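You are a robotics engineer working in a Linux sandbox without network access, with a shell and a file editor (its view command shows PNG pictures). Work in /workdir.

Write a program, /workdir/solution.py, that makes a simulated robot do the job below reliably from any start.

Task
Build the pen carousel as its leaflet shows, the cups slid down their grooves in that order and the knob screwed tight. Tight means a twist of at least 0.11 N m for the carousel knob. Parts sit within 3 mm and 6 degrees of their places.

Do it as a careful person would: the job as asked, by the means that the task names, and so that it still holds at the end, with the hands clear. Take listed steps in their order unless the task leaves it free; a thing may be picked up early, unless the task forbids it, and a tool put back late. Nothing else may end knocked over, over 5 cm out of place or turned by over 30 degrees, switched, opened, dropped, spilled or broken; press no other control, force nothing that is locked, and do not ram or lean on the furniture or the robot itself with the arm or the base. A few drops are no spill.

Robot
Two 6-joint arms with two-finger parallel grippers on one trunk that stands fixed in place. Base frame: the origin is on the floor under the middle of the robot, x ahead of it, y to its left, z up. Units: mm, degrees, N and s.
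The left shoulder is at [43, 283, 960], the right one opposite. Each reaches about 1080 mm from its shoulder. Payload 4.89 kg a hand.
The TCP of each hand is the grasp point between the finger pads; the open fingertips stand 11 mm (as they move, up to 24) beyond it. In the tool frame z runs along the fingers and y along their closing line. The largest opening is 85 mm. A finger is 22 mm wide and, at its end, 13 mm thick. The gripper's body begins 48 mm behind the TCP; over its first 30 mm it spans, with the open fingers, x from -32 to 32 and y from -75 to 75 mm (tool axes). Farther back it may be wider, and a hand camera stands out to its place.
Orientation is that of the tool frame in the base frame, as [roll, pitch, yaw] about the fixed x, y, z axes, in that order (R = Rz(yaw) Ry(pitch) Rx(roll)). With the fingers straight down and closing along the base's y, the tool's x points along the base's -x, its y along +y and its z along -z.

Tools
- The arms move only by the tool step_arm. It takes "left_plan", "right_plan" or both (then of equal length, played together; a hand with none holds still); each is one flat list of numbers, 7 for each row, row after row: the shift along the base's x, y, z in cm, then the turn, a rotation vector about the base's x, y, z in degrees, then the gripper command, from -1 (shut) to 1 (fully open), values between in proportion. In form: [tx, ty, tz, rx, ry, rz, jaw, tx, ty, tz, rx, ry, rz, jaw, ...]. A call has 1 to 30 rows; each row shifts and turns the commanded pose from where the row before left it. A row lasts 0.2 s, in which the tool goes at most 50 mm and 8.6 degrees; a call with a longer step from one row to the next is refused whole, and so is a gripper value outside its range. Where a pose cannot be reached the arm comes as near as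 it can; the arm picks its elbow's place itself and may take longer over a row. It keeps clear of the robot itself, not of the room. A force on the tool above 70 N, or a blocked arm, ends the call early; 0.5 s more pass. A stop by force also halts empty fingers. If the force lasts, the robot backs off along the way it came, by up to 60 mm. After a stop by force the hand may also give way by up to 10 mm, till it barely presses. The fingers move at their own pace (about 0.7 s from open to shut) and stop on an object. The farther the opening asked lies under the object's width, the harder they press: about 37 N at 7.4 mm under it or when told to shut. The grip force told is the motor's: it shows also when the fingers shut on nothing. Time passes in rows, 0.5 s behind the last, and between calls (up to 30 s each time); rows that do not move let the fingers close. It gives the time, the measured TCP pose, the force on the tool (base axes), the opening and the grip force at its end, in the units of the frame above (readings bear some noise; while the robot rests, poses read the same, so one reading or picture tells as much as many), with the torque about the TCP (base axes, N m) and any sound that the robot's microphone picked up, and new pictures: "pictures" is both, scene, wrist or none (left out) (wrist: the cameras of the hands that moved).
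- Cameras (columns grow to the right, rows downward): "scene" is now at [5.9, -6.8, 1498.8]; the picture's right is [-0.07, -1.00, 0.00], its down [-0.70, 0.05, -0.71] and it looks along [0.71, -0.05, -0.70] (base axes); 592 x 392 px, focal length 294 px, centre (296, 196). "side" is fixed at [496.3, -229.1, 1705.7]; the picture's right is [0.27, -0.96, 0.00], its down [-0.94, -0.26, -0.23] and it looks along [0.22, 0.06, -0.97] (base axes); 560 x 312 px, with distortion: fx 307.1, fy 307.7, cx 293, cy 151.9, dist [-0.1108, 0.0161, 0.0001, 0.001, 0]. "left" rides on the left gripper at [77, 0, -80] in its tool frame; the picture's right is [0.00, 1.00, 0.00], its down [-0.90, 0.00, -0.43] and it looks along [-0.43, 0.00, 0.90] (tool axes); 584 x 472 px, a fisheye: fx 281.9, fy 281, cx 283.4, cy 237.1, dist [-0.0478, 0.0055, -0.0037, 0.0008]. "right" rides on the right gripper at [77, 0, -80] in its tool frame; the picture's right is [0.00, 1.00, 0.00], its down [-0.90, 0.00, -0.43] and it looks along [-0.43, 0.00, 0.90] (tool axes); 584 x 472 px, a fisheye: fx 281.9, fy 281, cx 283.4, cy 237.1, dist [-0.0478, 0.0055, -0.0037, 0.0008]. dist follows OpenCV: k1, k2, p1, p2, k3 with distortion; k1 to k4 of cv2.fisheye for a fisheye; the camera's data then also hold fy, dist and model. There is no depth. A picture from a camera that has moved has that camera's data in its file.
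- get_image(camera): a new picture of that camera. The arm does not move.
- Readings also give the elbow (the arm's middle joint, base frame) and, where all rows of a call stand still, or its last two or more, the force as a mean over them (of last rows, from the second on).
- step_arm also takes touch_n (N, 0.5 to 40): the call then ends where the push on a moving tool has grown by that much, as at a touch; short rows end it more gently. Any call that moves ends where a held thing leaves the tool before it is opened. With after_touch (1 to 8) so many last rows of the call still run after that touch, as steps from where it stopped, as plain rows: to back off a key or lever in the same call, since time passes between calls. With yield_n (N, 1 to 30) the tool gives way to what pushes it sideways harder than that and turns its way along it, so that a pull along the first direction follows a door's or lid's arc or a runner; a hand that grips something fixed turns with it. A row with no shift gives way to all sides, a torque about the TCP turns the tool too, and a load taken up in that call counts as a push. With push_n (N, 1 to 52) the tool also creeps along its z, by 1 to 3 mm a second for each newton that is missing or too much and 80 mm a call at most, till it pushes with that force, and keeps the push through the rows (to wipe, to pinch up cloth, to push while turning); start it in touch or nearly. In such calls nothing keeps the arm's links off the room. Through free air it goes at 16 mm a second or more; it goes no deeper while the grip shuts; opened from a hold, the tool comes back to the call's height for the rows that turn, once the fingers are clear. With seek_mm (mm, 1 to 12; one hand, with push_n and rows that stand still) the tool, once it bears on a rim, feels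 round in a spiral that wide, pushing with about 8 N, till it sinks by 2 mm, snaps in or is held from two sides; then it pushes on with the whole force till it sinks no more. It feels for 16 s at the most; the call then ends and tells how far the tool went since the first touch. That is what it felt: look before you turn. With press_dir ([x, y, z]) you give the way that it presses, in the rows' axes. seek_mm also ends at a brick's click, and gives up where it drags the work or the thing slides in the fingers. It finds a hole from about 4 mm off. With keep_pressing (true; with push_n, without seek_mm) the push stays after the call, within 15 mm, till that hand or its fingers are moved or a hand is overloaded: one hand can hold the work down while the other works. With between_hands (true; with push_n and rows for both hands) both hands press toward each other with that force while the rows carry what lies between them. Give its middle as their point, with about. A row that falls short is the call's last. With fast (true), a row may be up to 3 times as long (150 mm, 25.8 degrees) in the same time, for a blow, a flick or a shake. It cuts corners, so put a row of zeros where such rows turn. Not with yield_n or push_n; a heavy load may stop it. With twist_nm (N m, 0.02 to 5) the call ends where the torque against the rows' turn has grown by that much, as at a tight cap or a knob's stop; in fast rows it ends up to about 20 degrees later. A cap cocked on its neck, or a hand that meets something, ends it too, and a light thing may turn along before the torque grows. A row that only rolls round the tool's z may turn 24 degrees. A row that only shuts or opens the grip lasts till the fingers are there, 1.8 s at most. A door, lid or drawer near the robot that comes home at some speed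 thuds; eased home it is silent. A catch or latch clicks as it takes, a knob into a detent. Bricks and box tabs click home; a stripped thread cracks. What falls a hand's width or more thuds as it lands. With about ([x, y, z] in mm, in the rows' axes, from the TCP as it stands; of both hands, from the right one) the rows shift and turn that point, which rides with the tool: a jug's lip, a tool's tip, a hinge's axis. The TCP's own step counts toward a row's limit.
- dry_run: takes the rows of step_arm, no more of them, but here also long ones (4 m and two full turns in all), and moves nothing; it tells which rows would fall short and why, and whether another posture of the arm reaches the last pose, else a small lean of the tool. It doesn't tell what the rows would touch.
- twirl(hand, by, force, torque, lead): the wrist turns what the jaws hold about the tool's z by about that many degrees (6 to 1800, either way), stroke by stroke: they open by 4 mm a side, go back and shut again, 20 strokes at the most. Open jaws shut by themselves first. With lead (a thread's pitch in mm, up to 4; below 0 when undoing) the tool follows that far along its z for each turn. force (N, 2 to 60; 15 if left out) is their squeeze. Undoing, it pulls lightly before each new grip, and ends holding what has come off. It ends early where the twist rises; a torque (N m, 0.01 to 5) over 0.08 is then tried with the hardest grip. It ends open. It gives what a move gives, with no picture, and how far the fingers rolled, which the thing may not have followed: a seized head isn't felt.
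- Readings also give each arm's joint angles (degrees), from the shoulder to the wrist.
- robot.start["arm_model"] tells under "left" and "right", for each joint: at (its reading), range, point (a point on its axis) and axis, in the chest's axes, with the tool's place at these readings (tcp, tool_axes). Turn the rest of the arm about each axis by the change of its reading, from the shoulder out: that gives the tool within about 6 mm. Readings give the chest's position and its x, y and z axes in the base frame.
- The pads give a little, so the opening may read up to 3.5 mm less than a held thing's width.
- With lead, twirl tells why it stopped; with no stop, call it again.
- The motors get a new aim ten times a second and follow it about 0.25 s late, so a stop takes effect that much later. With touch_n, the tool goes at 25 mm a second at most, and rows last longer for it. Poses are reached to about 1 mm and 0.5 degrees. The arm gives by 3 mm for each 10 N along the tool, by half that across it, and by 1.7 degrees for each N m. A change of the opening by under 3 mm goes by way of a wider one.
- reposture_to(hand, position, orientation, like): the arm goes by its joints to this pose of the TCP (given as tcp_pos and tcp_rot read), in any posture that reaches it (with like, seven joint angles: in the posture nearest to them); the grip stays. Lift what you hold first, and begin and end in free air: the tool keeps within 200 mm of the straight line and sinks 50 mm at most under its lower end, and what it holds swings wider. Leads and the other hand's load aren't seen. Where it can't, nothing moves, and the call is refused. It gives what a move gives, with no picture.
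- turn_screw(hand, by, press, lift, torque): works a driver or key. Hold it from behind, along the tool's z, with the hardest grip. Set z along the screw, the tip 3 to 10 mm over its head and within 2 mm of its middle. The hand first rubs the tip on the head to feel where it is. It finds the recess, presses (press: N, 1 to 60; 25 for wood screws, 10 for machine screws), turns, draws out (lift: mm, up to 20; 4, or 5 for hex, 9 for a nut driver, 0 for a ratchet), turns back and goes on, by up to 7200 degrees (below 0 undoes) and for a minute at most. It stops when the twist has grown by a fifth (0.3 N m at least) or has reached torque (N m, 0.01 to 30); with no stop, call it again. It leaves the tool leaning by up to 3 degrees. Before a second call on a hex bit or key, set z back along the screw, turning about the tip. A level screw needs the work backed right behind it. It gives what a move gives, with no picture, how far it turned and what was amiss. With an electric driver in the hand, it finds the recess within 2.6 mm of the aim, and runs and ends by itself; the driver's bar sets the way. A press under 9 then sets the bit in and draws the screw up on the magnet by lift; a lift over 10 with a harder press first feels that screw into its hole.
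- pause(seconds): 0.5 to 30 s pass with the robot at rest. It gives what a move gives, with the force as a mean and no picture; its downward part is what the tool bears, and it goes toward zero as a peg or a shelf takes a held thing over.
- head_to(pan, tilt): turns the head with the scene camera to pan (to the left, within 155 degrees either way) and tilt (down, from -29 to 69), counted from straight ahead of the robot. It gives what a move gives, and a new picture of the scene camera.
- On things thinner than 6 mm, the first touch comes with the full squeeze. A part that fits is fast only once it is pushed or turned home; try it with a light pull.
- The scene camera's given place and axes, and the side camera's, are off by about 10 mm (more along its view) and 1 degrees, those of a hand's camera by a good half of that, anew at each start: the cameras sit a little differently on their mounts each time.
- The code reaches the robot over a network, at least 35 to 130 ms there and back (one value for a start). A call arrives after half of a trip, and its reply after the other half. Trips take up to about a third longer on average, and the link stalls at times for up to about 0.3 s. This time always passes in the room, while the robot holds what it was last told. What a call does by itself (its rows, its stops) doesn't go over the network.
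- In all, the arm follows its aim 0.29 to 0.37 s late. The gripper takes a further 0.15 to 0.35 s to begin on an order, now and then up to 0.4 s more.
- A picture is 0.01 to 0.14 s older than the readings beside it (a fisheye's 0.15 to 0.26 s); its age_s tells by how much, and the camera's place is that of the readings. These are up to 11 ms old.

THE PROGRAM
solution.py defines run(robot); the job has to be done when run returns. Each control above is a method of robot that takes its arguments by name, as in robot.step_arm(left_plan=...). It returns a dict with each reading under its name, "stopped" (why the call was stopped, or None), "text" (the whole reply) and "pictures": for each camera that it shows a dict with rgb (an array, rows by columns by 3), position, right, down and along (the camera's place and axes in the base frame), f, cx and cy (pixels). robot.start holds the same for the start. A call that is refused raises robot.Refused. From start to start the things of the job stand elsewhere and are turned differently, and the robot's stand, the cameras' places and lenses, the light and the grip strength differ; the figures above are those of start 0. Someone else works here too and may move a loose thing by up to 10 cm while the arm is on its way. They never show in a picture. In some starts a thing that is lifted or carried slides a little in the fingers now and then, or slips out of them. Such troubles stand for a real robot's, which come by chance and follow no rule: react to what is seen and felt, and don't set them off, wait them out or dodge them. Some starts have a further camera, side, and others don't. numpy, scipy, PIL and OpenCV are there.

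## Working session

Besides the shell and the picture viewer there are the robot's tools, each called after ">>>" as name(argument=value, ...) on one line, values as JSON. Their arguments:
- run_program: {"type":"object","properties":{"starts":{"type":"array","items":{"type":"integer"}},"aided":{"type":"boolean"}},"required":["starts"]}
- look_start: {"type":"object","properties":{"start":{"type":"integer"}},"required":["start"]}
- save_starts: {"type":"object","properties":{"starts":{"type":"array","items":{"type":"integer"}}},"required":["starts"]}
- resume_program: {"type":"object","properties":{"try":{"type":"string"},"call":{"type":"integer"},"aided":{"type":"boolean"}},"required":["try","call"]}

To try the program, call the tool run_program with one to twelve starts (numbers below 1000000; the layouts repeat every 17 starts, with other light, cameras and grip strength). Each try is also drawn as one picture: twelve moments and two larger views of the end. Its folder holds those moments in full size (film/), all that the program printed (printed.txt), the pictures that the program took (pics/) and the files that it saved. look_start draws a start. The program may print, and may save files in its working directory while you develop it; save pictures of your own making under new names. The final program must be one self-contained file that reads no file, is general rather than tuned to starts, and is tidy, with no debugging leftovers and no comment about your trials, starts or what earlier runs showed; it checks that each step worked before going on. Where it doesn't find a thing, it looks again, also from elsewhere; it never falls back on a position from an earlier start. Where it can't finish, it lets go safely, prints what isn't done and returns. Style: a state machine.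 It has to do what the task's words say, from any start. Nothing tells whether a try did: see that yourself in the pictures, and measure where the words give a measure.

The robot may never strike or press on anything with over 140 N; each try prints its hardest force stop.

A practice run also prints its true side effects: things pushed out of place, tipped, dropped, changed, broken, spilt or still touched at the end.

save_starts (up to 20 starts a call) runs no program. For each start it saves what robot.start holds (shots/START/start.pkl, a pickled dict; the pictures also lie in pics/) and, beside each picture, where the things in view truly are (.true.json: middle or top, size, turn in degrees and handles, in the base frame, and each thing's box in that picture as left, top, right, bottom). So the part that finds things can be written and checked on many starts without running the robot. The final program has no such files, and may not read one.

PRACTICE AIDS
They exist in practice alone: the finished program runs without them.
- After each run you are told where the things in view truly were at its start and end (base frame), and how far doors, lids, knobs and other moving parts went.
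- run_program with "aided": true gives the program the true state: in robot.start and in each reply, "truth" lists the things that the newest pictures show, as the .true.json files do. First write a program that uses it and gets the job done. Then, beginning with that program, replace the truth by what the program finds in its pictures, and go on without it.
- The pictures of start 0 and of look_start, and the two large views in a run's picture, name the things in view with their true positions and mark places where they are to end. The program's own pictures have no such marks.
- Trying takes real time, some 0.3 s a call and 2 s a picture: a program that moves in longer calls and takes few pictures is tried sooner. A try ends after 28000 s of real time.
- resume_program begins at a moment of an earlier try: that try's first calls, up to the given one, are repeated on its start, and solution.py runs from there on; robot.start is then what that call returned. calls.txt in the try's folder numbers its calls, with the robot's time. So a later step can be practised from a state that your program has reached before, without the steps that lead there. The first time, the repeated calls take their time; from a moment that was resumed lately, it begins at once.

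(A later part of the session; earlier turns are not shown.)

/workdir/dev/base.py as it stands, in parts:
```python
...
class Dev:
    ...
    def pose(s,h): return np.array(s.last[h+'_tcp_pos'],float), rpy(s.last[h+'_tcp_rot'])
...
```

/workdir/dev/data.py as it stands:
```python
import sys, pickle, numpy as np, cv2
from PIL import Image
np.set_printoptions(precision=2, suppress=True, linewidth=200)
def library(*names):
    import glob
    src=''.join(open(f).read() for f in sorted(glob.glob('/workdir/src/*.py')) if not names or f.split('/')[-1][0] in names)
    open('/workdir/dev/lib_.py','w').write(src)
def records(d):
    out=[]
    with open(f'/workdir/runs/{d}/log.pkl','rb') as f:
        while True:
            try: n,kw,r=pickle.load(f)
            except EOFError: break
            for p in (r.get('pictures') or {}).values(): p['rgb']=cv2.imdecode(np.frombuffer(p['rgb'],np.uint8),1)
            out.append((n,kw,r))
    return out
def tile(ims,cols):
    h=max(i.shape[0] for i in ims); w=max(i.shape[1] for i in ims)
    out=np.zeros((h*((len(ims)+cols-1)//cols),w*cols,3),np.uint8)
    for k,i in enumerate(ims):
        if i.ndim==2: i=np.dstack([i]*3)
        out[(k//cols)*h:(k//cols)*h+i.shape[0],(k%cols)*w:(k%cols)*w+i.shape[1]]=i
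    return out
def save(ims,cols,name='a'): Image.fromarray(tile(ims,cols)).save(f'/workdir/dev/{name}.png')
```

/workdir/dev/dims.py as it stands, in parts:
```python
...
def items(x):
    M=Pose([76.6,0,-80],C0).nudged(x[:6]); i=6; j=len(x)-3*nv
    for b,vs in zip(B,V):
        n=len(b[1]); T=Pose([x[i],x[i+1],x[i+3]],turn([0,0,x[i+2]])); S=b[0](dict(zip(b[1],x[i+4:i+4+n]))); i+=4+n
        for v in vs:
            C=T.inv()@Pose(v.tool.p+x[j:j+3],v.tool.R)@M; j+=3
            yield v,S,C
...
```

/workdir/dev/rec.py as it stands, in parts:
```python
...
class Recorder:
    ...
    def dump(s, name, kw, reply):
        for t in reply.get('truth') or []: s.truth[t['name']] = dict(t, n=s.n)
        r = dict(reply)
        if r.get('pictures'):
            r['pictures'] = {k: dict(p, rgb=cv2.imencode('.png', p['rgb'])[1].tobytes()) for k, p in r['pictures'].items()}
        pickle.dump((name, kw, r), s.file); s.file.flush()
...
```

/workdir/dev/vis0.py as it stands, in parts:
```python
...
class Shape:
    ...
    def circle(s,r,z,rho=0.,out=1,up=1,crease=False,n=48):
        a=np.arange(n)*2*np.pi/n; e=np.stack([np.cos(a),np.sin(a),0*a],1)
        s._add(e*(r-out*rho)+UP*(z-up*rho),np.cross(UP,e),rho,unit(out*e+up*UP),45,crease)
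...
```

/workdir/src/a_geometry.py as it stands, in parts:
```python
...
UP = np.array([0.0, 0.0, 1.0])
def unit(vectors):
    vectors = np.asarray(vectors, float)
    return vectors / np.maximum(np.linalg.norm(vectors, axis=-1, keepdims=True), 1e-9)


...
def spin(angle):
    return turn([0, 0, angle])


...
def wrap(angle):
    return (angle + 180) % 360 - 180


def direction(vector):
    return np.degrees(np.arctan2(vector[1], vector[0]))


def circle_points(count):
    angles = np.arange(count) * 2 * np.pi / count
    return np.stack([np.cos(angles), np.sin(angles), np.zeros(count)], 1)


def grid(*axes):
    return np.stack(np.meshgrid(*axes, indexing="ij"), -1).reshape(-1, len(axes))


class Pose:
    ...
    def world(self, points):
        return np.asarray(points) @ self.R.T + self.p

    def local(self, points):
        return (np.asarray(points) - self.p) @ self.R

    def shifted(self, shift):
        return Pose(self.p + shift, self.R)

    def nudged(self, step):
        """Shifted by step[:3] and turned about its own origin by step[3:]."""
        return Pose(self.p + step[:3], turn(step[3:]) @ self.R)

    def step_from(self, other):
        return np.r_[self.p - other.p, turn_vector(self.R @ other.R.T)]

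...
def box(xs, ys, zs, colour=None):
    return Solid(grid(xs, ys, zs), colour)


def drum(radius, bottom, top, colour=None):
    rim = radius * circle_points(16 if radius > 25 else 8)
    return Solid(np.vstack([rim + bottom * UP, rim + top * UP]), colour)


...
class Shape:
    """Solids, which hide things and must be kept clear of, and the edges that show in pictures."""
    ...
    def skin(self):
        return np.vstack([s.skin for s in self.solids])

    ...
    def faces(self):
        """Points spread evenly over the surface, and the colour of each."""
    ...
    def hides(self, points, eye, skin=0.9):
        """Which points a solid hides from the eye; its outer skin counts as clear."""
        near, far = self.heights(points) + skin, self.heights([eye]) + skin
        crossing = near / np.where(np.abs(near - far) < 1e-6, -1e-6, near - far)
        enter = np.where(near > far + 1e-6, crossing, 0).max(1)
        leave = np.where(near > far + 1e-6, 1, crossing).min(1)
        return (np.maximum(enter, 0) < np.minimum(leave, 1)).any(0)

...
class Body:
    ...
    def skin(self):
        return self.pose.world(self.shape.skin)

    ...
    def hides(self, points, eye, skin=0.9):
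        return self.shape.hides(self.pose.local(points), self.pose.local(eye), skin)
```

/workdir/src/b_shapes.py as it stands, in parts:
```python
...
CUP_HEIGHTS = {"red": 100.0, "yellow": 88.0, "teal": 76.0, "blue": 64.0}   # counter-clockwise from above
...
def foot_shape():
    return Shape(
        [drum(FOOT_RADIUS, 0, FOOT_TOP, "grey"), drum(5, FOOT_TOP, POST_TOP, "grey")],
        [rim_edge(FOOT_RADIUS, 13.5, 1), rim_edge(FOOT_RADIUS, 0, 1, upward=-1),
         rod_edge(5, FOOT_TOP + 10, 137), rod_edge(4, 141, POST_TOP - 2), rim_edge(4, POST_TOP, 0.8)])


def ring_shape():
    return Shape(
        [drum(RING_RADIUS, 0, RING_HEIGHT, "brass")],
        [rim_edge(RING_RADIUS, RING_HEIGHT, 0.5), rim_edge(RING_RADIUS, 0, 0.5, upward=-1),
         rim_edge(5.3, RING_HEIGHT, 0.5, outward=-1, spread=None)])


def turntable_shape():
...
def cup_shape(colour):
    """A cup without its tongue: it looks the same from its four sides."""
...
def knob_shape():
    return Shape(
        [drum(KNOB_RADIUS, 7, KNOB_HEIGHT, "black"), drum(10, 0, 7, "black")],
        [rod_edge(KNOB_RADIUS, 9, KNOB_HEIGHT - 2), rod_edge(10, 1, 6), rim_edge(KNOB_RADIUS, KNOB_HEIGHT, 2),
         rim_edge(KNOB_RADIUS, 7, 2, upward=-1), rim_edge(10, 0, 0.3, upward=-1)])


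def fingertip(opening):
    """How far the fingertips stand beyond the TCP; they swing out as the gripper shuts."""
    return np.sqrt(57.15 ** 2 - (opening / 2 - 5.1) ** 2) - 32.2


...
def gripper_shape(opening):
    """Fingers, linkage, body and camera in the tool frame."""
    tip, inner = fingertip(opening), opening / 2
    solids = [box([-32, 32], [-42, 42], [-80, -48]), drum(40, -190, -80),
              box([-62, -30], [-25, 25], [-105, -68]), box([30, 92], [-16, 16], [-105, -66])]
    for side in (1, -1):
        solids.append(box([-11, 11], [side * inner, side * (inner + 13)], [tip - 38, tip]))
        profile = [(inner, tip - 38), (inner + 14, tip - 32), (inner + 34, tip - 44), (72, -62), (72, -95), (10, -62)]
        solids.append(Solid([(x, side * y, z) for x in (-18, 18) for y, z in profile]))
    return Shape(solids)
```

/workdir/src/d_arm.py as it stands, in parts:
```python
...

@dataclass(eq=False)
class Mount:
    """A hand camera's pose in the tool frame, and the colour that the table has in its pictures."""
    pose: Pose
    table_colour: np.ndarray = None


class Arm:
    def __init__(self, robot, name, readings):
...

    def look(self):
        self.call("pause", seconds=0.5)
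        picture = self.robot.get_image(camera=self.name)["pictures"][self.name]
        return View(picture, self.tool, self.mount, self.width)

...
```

View /workdir/dev/a.png

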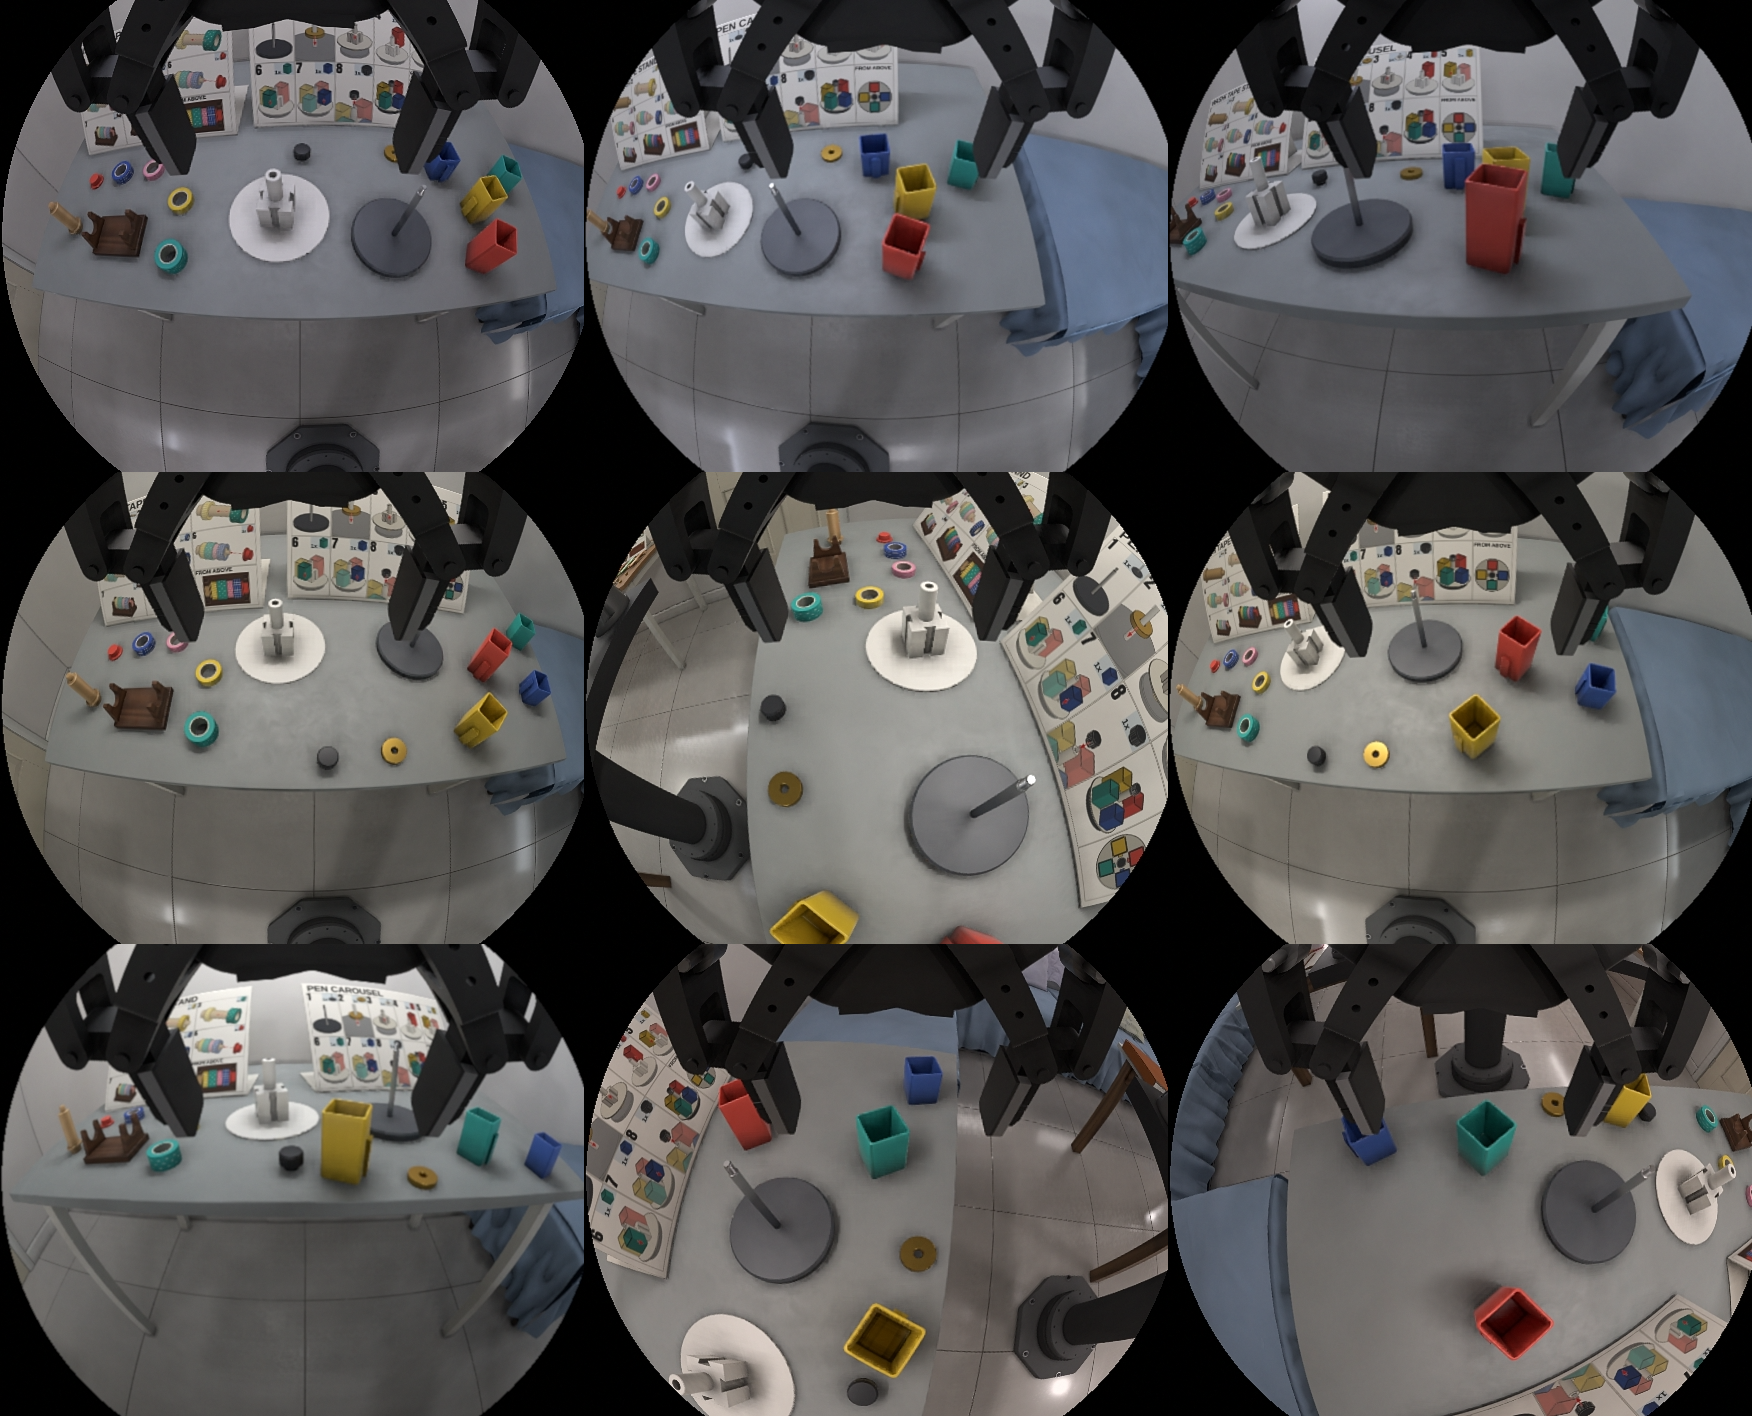

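```bash
cd /workdir && cat > src/c_vision.py <<'E'
# ------------------------------------------------------------------ pictures

WORK_AREA = ((540, 1080), (-560, 380))    # x and y of the table that the hands can serve
MIDDLE_OF_TABLE = grid(np.arange(680, 900, 12), np.arange(-330, 200, 12), [0])
HUES = {"red": (2, 16), "brass": (42, 16), "yellow": (49, 14), "teal": (168, 20), "blue": (226, 16)}
SHADES = {"black": (0.0, 0.55), "grey": (0.42, 0.82), "white": (1.18, 9.0)}    # brightness against the table's


def ramp(values, low, high):
    return np.clip((values - low) / (high - low), 0, 1)


def sample(image, pixels):
    """The image at the pixels, of any leading shape; zero outside it."""
    flat = pixels.reshape(-1, 2).astype(np.float32)
    padded = np.resize(flat, (len(flat) // 1000 + 1, 1000, 2))
    values = cv2.remap(image, padded, None, cv2.INTER_LINEAR).reshape(-1, *image.shape[2:])
    return values[:len(flat)].reshape(*pixels.shape[:-1], *image.shape[2:])


@dataclass(eq=False)
class Mount:
    """A hand camera's pose in the tool frame."""
    pose: Pose


class View:
    """A hand camera's picture, with the pose of the tool that took it."""

    def __init__(self, picture, pose, mount, opening, table):
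        self.picture, self.pose, self.mount, self.table = picture, pose, mount, table
        self.fingers = Shape(gripper_shape(round(opening)).solids[3:])
        self.colour_maps = {}

    @property
    def camera(self):
        return self.pose @ self.mount.pose

    @cached_property
    def image(self):
        return cv2.GaussianBlur(self.picture["rgb"].astype(np.float32), (0, 0), 0.6)

    @cached_property
    def grain(self):
        """The edges' directions as doubled angles: length 1 at a clear edge, 0 on a plain face."""
        levels = cv2.GaussianBlur(np.sqrt(self.image + 8), (0, 0), 0.6)
        gx, gy = cv2.Sobel(levels, -1, 1, 0), cv2.Sobel(levels, -1, 0, 1)
        xx, yy, xy = (gx * gx).sum(2), (gy * gy).sum(2), (gx * gy).sum(2)
        return np.dstack([xx - yy, 2 * xy]) / (xx + yy + 1.5)[..., None]

    @cached_property
    def hsv(self):
        """The picture's colours, balanced so that the table is grey and has brightness 1."""
        points = MIDDLE_OF_TABLE + self.table * UP
        colours = sample(self.image, self.pixels(points[self.shows(points)]))
        colours = colours[np.ptp(colours, axis=1) < 0.25 * colours.max(1, initial=1)]
        grey = np.median(colours, 0) if len(colours) > 20 else np.full(3, 120)
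        return cv2.cvtColor((self.image / grey).astype(np.float32), cv2.COLOR_RGB2HSV)

    def colour_map(self, colour):
        """How well each pixel has the colour, from 0 to 1."""
        if colour not in self.colour_maps:
            hue, saturation, value = cv2.split(self.hsv)
            if colour in HUES:
                middle, reach = HUES[colour]
                match = ramp(np.abs(wrap(hue - middle)), reach + 8, reach) * ramp(saturation, 0.25, 0.4)
            else:
                low, high = SHADES[colour]
                match = ramp(value, low - 0.08, low) * ramp(value, high + 0.08, high) * ramp(saturation, 0.35, 0.2)
            self.colour_maps[colour] = match
        return self.colour_maps[colour]

    def pixels(self, points):
        x, y, z = np.moveaxis(self.camera.local(points), -1, 0)
        lens, off_axis = self.picture, np.hypot(x, y) + 1e-9
        angle = np.arctan2(off_axis, z)
        scale = angle * np.polyval([*lens["dist"][::-1], 1], angle ** 2) / off_axis
        return np.stack([lens["cx"] + lens["f"] * x * scale, lens["cy"] + lens["fy"] * y * scale], -1)

    def shows(self, points, others=()):
        """Which points lie in the picture, hidden neither by the fingers nor by the other bodies."""
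        eye, pixels = self.camera.p, self.pixels(points)
        size = np.array(self.picture["rgb"].shape[1::-1])
        shown = (np.abs(pixels - size / 2) < size / 2 - 6).all(1)
        shown &= np.linalg.norm(pixels - size / 2, axis=1) < 0.47 * size[0]
        shown &= self.camera.local(points)[:, 2] > 20
        for body in (Body(self.fingers, self.pose), *others):
            shown[shown] = ~body.hides(points[shown], eye, skin=0.2)
        return shown

    def outline(self, body, others=()):
        """The points of the body's edges that should show, their pixels and the normals there."""
        points, tangents = body.shape.outline(body.pose.local(self.camera.p))
        points, tangents = body.pose.world(points), tangents @ body.pose.R.T
        shown = self.shows(points, others)
        points, tangents = points[shown], tangents[shown]
        pixels = self.pixels(points)
        along = unit(self.pixels(points + 0.1 * tangents) - pixels)
        return points, pixels, along[:, ::-1] * [1, -1]

    def agreement(self, pixels, normals):
        """How well the picture has edges with these normals at the pixels, from -1 to 1."""
        doubled = np.stack([normals[:, 0] ** 2 - normals[:, 1] ** 2, 2 * normals[:, 0] * normals[:, 1]], 1)
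        return (sample(self.grain, pixels) * doubled).sum(-1)

    def nearest_edges(self, pixels, normals, reach):
        """How far along each normal the likeliest edge lies, and how strong it is."""
        offsets = np.arange(-reach - 1, reach + 1.01, 0.5)
        line = pixels[:, None] + offsets[:, None] * normals[:, None]
        beside = (normals[:, ::-1] * [1, -1])[:, None]
        profile = sum(sample(self.image, line + k * beside) for k in (-1, 0, 1)) / 3
        slope, offsets = np.linalg.norm(profile[:, 2:] - profile[:, :-2], axis=-1), offsets[2:-2]
        left, centre, right = slope[:, :-2], slope[:, 1:-1], slope[:, 2:]
        merit = (centre > left) * (centre >= right) * np.sqrt(centre) * np.exp(-(offsets / reach) ** 2)
        best = np.arange(len(pixels)), merit.argmax(1)
        bend = np.minimum(left[best] - 2 * centre[best] + right[best], -1e-6)
        between = np.clip(0.25 * (left[best] - right[best]) / bend, -0.25, 0.25)
        return offsets[best[1]] + between, centre[best] * (merit[best] > 0)


E
python - <<'E'
import re
p='/workdir/src/d_arm.py'; s=open(p).read()
s=s.replace('''@dataclass(eq=False)
class Mount:
    """A hand camera's pose in the tool frame, and the colour that the table has in its pictures."""
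    pose: Pose
    table_colour: np.ndarray = None


''','')
s=s.replace('def look(self):','def look(self, table):').replace('self.mount, self.width)','self.mount, self.width, table)')
open(p,'w').write(s)
p='/workdir/src/b_shapes.py'; s=open(p).read()
s=s.replace('''    """Fingers, linkage, body and camera in the tool frame."""
    tip, inner = fingertip(opening), opening / 2
    solids = [box([-32, 32], [-42, 42], [-80, -48]), drum(40, -190, -80),
              box([-62, -30], [-25, 25], [-105, -68]), box([30, 92], [-16, 16], [-105, -66])]''','''    """Camera, plug, body, palm and fingers in the tool frame."""
    tip, inner = fingertip(opening), opening / 2
    solids = [box([30, 92], [-16, 16], [-105, -66]), box([-62, -30], [-25, 25], [-105, -68]),
              drum(40, -190, -80), box([-32, 32], [-42, 42], [-80, -48])]''')
open(p,'w').write(s)
E
cat > dev/common.py <<'E'
from data import *
library()
from lib_ import *
import lib_
NAMES={'foot':'carousel foot','ring':'bearing ring','turntable':'carousel turntable','knob':'carousel knob',**{c:c+' pen cup' for c in CUP_HEIGHTS}}
SH={'foot':foot_shape(),'ring':ring_shape(),'turntable':turntable_shape(),'knob':knob_shape(),**{c:cup_shape(c) for c in CUP_HEIGHTS}}
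def true_pose(n,t):
    R=spin(t['yaw']); p=np.array([*t['centre'][:2],t['foot_top_z'][0]])
    return Pose(p+(R@[3,0,0] if n in CUP_HEIGHTS else 0),R)
def load_views(d):
    rec=records(d); rd=dict(rec[0][2]); arms={n:Arm(None,n,rd) for n in ('left','right')}; V=[]; T={}
    for n,kw,r in rec:
        for t in r.get('truth') or []: T[t['name']]=t
        rd.update(r)
        if n=='get_image' and kw['camera'] in arms:
            a=arms[kw['camera']]; v=View(r['pictures'][a.name],a.tool,a.mount,a.width,730); v.hand=a.name; v.truth=dict(T); V.append(v)
    return V,{n:Body(SH[n],true_pose(n,T[k])) for n,k in NAMES.items() if k in T},arms
def draw(v,bodies,scale=2,crop=None):
    im=cv2.resize(v.picture['rgb'],None,fx=scale,fy=scale,interpolation=cv2.INTER_CUBIC); allp=[]
    for b in bodies:
        px=v.outline(b,[o for o in bodies if o is not b])[1]; allp.append(px)
        for q in px: cv2.circle(im,tuple(np.round(((q+.5)*scale-.5)*16).astype(int)),10,(255,0,255),-1,cv2.LINE_AA,4)
    if crop:
        c=np.clip(((v.pixels(bodies[0].middle))*scale).astype(int),crop,np.array(im.shape[1::-1])-crop); im=im[c[1]-crop:c[1]+crop,c[0]-crop:c[0]+crop]
    return im[::-1,::-1]
STARTS=[4,5,6,7,8,9,10,11,13,15]
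E
cat > dev/t_col.py <<'E'
from common import *
A={n:[] for n in NAMES}; G=[]
for s in STARTS:
    V,B,_=load_views(f'015_start{s}')
    for v in V:
        G.append(np.median(v.image[...,1]/np.maximum(v.hsv[...,2],1e-3)))
        for n,b in B.items():
            X=b.shape.faces[0]; X=b.pose.world(b.shape.middle*[0,0,1]*0+X*[.7,.7,1] if n!='turntable' else X*[.9,.9,1]); k=v.shows(X,[o for o in B.values() if o is not b])
            if k.mean()>.9:
                h=sample(v.hsv,v.pixels(X[k])); h[:,0]=wrap(h[:,0]-60)+60 if n in('red','ring') else h[:,0]; A[n].append(np.median(h,0))
for n,a in A.items(): print(n,len(a),*[np.percentile(np.array(a)[:,i],[1,10,50,90,99]) for i in range(3)])
print(np.array(G).reshape(10,-1)[:3].round())
E
cd dev && python t_col.py
```

```text
foot 187 [223.18 226.75 232.81 239.91 243.94] [0.04 0.05 0.07 0.08 0.1 ] [0.55 0.6  0.68 0.83 0.92]
ring 215 [31.32 38.88 40.24 43.14 67.77] [0.05 0.42 0.62 0.67 0.72] [0.56 0.65 1.01 1.81 2.18]
turntable 151 [15.03 18.86 24.19 29.64 32.89] [0.03 0.04 0.05 0.06 0.07] [0.92 1.1  1.27 1.51 1.7 ]
knob 167 [168.57 221.99 242.78 267.12 283.68] [0.01 0.03 0.04 0.06 0.08] [0.24 0.29 0.42 0.59 0.76]
red 144 [2.21 3.13 4.19 4.67 5.1 ] [0.66 0.67 0.69 0.81 0.94] [0.4  0.65 1.04 1.2  1.37]
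yellow 152 [38.96 41.6  44.62 45.88 46.46] [0.72 0.74 0.76 0.94 0.98] [0.38 0.53 0.94 1.15 1.22]
teal 159 [172.83 173.72 175.2  176.44 177.13] [0.57 0.6  0.65 0.78 0.88] [0.24 0.44 0.65 0.79 0.91]
blue 177 [223.46 223.77 224.58 227.28 230.35] [0.57 0.59 0.63 0.77 0.86] [0.26 0.38 0.62 0.8  0.86]
[[108. 125. 118. 128. 125. 131. 126. 122. 125. 125. 112. 121. 126. 127. 108. 109. 118. 114. 109. 109. 112. 114.  96. 111. 119. 108. 130. 126.]
 [122. 116. 115. 122. 104. 113. 122. 112. 120. 118. 108. 114. 108. 127. 130. 129. 123. 120. 104. 116. 119. 111. 112. 128. 109. 124. 121. 123.]
 [113. 112. 108. 105. 103. 103. 100. 102. 105. 116. 103. 105. 102.  99.  91.  97.  87.  89.  78.  92.  98. 100.  94.  85.  86.  95.  88. 100.]]
```

```bash
cd /workdir && python - <<'E'
p='/workdir/src/c_vision.py'; s=open(p).read()
s=s.replace('''HUES = {"red": (2, 16), "brass": (42, 16), "yellow": (49, 14), "teal": (168, 20), "blue": (226, 16)}
SHADES = {"black": (0.0, 0.55), "grey": (0.42, 0.82), "white": (1.18, 9.0)}    # brightness against the table's
''','''HUES = {"red": 4, "brass": 41, "yellow": 45, "teal": 175, "blue": 225}
SHADES = {"black": (0.85, 0.5), "grey": (1.05, 0.65), "white": (0.95, 1.3)}    # brightness: not yet, fully
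''')
s=s.replace('''                middle, reach = HUES[colour]
                match = ramp(np.abs(wrap(hue - middle)), reach + 8, reach) * ramp(saturation, 0.25, 0.4)
            else:
                low, high = SHADES[colour]
                match = ramp(value, low - 0.08, low) * ramp(value, high + 0.08, high) * ramp(saturation, 0.35, 0.2)
''','''                match = ramp(np.abs(wrap(hue - HUES[colour])), 22, 12) * ramp(saturation, 0.28, 0.45)
            else:
                match = ramp(value, *SHADES[colour]) * ramp(saturation, 0.3, 0.18)
''')
s+='''class Prior:
    """Where a pose is expected, with the spread of its three shifts and three turns about the axes."""

    def __init__(self, pose, spread, axes=np.eye(3)):
        scale = np.kron(np.eye(2), axes.T) / np.array(spread, float)[:, None]
        self.pose, self.weight = pose, scale.T @ scale


def edge_equations(view, body, reach, others):
    """The pixel distances from a body's outline to the picture's edges, their weights, and how
    they change with the poses of the body, the tool and the camera's mount."""
    points, pixels, normals = view.outline(body, others)
    misses, strength = view.nearest_edges(pixels, normals, reach)
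    weights = ramp(strength, 2, 15) / (1 + (misses / (0.3 * reach)) ** 2) / max(0.7, 0.35 * reach) ** 2
    slopes = np.stack([((view.pixels(points + 0.01 * axis) - pixels) * normals).sum(1) for axis in np.eye(3)], 1) / 0.01

    def change(origin, axes=np.eye(3)):
        return np.hstack([slopes @ axes, np.radians(np.cross(points - origin, slopes)) @ axes])
    return misses, weights, {body: change(body.pose.p), view: -change(view.pose.p),
                             view.mount: -change(view.camera.p, view.pose.R)}


def fit(bodies, views, priors, reaches=(4, 3, 2, 2, 1.5, 1.5), others=()):
    """Moves all that has a prior (bodies, views, mounts) until the outlines lie on the edges."""
    slots = {thing: slice(6 * k, 6 * k + 6) for k, thing in enumerate(priors)}
    for reach in reaches:
        normal, pull = np.zeros((6 * len(slots),) * 2), np.zeros(6 * len(slots))
        for thing, prior in priors.items():
            normal[slots[thing], slots[thing]] += prior.weight
            pull[slots[thing]] += prior.weight @ prior.pose.step_from(thing.pose)
        for view, body in itertools.product(views, bodies):
            rest = [other for other in (*bodies, *others) if other is not body]
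            misses, weights, changes = edge_equations(view, body, reach, rest)
            free = [(slots[thing], change) for thing, change in changes.items() if thing in slots]
            for rows, change in free:
                pull[rows] += change.T @ (weights * misses)
                for columns, other in free:
                    normal[rows, columns] += change.T @ (weights[:, None] * other)
        step = np.linalg.solve(normal, pull)
        for thing, slot in slots.items():
            thing.pose = thing.pose.nudged(step[slot])


def search(shape, poses, shifts, views, others=()):
    """For each pose, its best shift by the agreement of the outline: (agreement, pose), best first."""
    found = []
    for pose in poses:
        total, count = np.zeros(len(shifts)), 10
        for view in views:
            points, _, normals = view.outline(Body(shape, pose), others)
            some = slice(0, None, len(points) // 90 + 1)
            total += view.agreement(view.pixels(points[some] + shifts[:, None]), normals[some]).sum(1)
            count += len(points[some])
        found.append((total.max() / count, pose.shifted(shifts[total.argmax()])))
    return sorted(found, key=lambda entry: -entry[0])


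def support(body, views, others=()):
    """How well the pictures show the body's outline and its colours, each about 0 to 1."""
    edges, colours = [np.zeros(10)], [np.zeros(3)]
    points, names = body.pose.world(body.shape.faces[0]), body.shape.faces[1]
    for view in views:
        _, pixels, normals = view.outline(body, others)
        edges.append(view.agreement(pixels, normals))
        shown = view.shows(points, (body, *others))
        for colour in set(names):
            colours.append(sample(view.colour_map(colour), view.pixels(points[shown & (names == colour)])))
    return np.concatenate(edges).mean(), np.concatenate(colours).mean()


def blobs(shape, views, table, count):
    """The places on the table where the shape's colours stand out most from their surroundings."""
    xs, ys = (np.arange(*span, 9.0) for span in WORK_AREA)
    places = grid(xs, ys, [table]).astype(np.float32)
    points, names = (values[:30] for values in shape.faces)
    around = (np.linalg.norm(shape.skin[:, :2], axis=1).max() + 12) * circle_points(12)
    total, seen = np.zeros(len(places)), np.full(len(places), 0.7)
    for view in views:
        shown = view.shows(places + shape.middle)
        seen += shown
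        for colour in set(names):
            inside, outside = (sample(view.colour_map(colour), view.pixels(places[shown, None] + offsets)).mean(1)
                               for offsets in (points[names == colour], around))
            total[shown] += (inside - outside) * np.mean(names == colour)
    contrast = (total / seen).reshape(len(xs), len(ys))
    peaks = np.flatnonzero((contrast == ndimage.maximum_filter(contrast, 7)) & (contrast > 0.08))
    return places[peaks[np.argsort(-contrast.flat[peaks])[:count]]].astype(float)


'''
open(p,'w').write(s)
E
cat > dev/t_det.py <<'E'
from common import *
import time
SHIFTS=grid(np.arange(-12,13,2.),np.arange(-12,13,2.),[0])
def yaws(n): return range(0,90,10) if n in CUP_HEIGHTS or n=='turntable' else [0]
def locate(n,V,table,others=()):
    out=[]
    for p in blobs(SH[n],V,table,3):
        b=Body(SH[n],search(SH[n],[Pose(p,spin(a)) for a in yaws(n)],SHIFTS,V,others)[0][1])
        fit([b],V,{b:Prior(b.pose,(20,20,.4,.1,.1,20))},others=others)
        out.append((support(b,V,others),b,p))
    return sorted(out,key=lambda o:-o[0][0]*o[0][1])
def calibrate(B,V,nominal,poses,reaches):
    pr={b:Prior(b.pose,(20,20,10,.1,.1,20)) for b in B}
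    pr.update({v:Prior(poses[v],(.3,.3,.3,.03,.03,.03)) for v in V}); pr.update({m:Prior(p,(5,5,5,.7,.7,.7)) for m,p in nominal.items()})
    fit(B,V,pr,reaches); return np.median([b.pose.p[2] for b in B])
def err(b,t,n):
    y=direction(b.pose.R[:,0])-direction(t.pose.R[:,0])
    return np.r_[b.pose.p-t.pose.p,(y+45)%90-45 if len(yaws(n))>1 else 0]
if __name__=='__main__':
  for s in map(int,sys.argv[1:]):
    ALL,T,arms=load_views(f'015_start{s}'); V=ALL[:5]+ALL[13:18]; t0=time.time()
    nominal={a.mount:a.mount.pose for a in arms.values()}; poses={v:v.pose for v in V}
    B={n:locate(n,V,730)[0][1] for n in ('foot','turntable')}; t1=time.time()
    table=calibrate(list(B.values()),V,nominal,poses,(10,8,6,4,3,2,2)); t2=time.time()
    print(s,'table',table,[m.pose.step_from(p) for m,p in nominal.items()])
    for n in NAMES:
        c=locate(n,V,table,[b for k,b in B.items() if k!=n]); B[n]=c[0][1]
        print('  ',n,'blob',(c[0][2]-T[n].pose.p)[:2].round(),err(B[n],T[n],n),*[f'({e:.2f} {k:.2f})' for (e,k),_,_ in c])
    t3=time.time(); table=calibrate(list(B.values()),V,nominal,poses,(2,2,1.5,1.5))
    print('  table',table,[m.pose.step_from(p) for m,p in nominal.items()],'z',np.array([b.pose.p[2] for b in B.values()]),'times',np.diff([t0,t1,t2,t3,time.time()]))
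    pickle.dump({n:a.mount.pose for n,a in arms.items()},open(f'mount{s}.pkl','wb'))
E
cd dev && export OMP_NUM_THREADS=1 OPENBLAS_NUM_THREADS=1; python t_det.py 4 15
```

```text
4 table 731.2325124395676 [array([-1.33, -3.06,  3.12, -0.19,  0.5 ,  0.02]), array([ 4.42,  1.62, -4.9 ,  0.47, -0.11,  0.33])]
   foot blob [ 2. -3.] [-0.42 -0.34  1.71  0.  ] (0.81 0.90) (0.06 0.33) (0.03 0.50)
   ring blob [-1. -2.] [ 0.12 -0.37  0.05  0.  ] (0.81 0.80) (0.52 0.64) (0.16 0.81)
   turntable blob [-4.  8.] [-0.61  0.31  0.65 -0.27] (0.72 0.74) (0.07 0.56) (0.06 0.60)
   knob blob [-5.  2.] [ 0.29 -0.01 -0.37  0.  ] (0.87 0.86) (0.39 0.36) (0.14 0.25)
   red blob [-0.  3.] [-0.63 -0.44  1.4   0.5 ] (0.85 0.88) (0.24 0.09) (0.09 0.10)
   yellow blob [ 0. -4.] [-0.43 -0.81  1.47  0.09] (0.86 0.88) (0.08 0.20) (0.04 0.13)
   teal blob [-7. -4.] [ 0.33 -1.55  0.27 -0.25] (0.84 0.70) (0.24 0.28) (0.20 0.16)
   blue blob [-4.  4.] [ 0.24 -0.55  0.92 -0.28] (0.85 0.72) (0.26 0.05) (0.12 0.06)
  table 730.1255314175467 [array([-1.  , -2.33,  3.45, -0.11,  0.48,  0.08]), array([ 6.5 ,  1.67, -4.28,  0.46, -0.34,  0.37])] z [731.08 730.22 729.38 728.79 730.65 730.59 729.65 730.03] times [ 4.1   0.58 19.08  2.19]
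15 table 732.8328817838815 [array([-2.82, -1.49,  1.45, -0.74, -0.6 ,  0.39]), array([ 3.71,  3.91, -5.29,  0.49, -0.69, -0.13])]
   foot blob [-7. -6.] [ 1.34 -0.53  0.35  0.  ] (0.61 0.74) (0.04 0.43) (-0.01 0.61)
   ring blob [-8. -4.] [-5.99 -3.5   2.15  0.  ] (0.44 0.73) (0.46 0.59) (0.16 0.99)
   turntable blob [2. 2.] [ 0.58 -2.14  1.05  1.41] (0.44 0.74) (0.01 0.59) (-0.02 0.67)
   knob blob [-3. -3.] [-5.38 -4.69  1.7   0.  ] (0.40 0.58) (0.15 0.39) (0.13 0.35)
   red blob [ 1. -1.] [ 1.83 -0.72  1.33  0.15] (0.69 0.81) (0.14 0.07) (0.04 0.15)
   yellow blob [-2.  1.] [-2.71 -2.47  0.52 -0.19] (0.60 0.88) (0.14 0.25) (0.14 0.14)
   teal blob [ 0. -7.] [-0.02 -1.02  0.41 -1.88] (0.64 0.75) (0.24 0.30) (0.03 0.05)
   blue blob [-7.  2.] [-0.32 -1.28  0.59 -0.79] (0.62 0.76)
  table 730.5270652265265 [array([-3.75, -1.16,  2.68, -0.84, -0.66,  0.41]), array([ 4.38,  3.72, -7.62,  0.45, -0.71, -0.25])] z [730.32 731.71 731.94 730.64 730.92 730.41 729.86 729.95] times [ 5.34  0.6  16.25  1.98]
```

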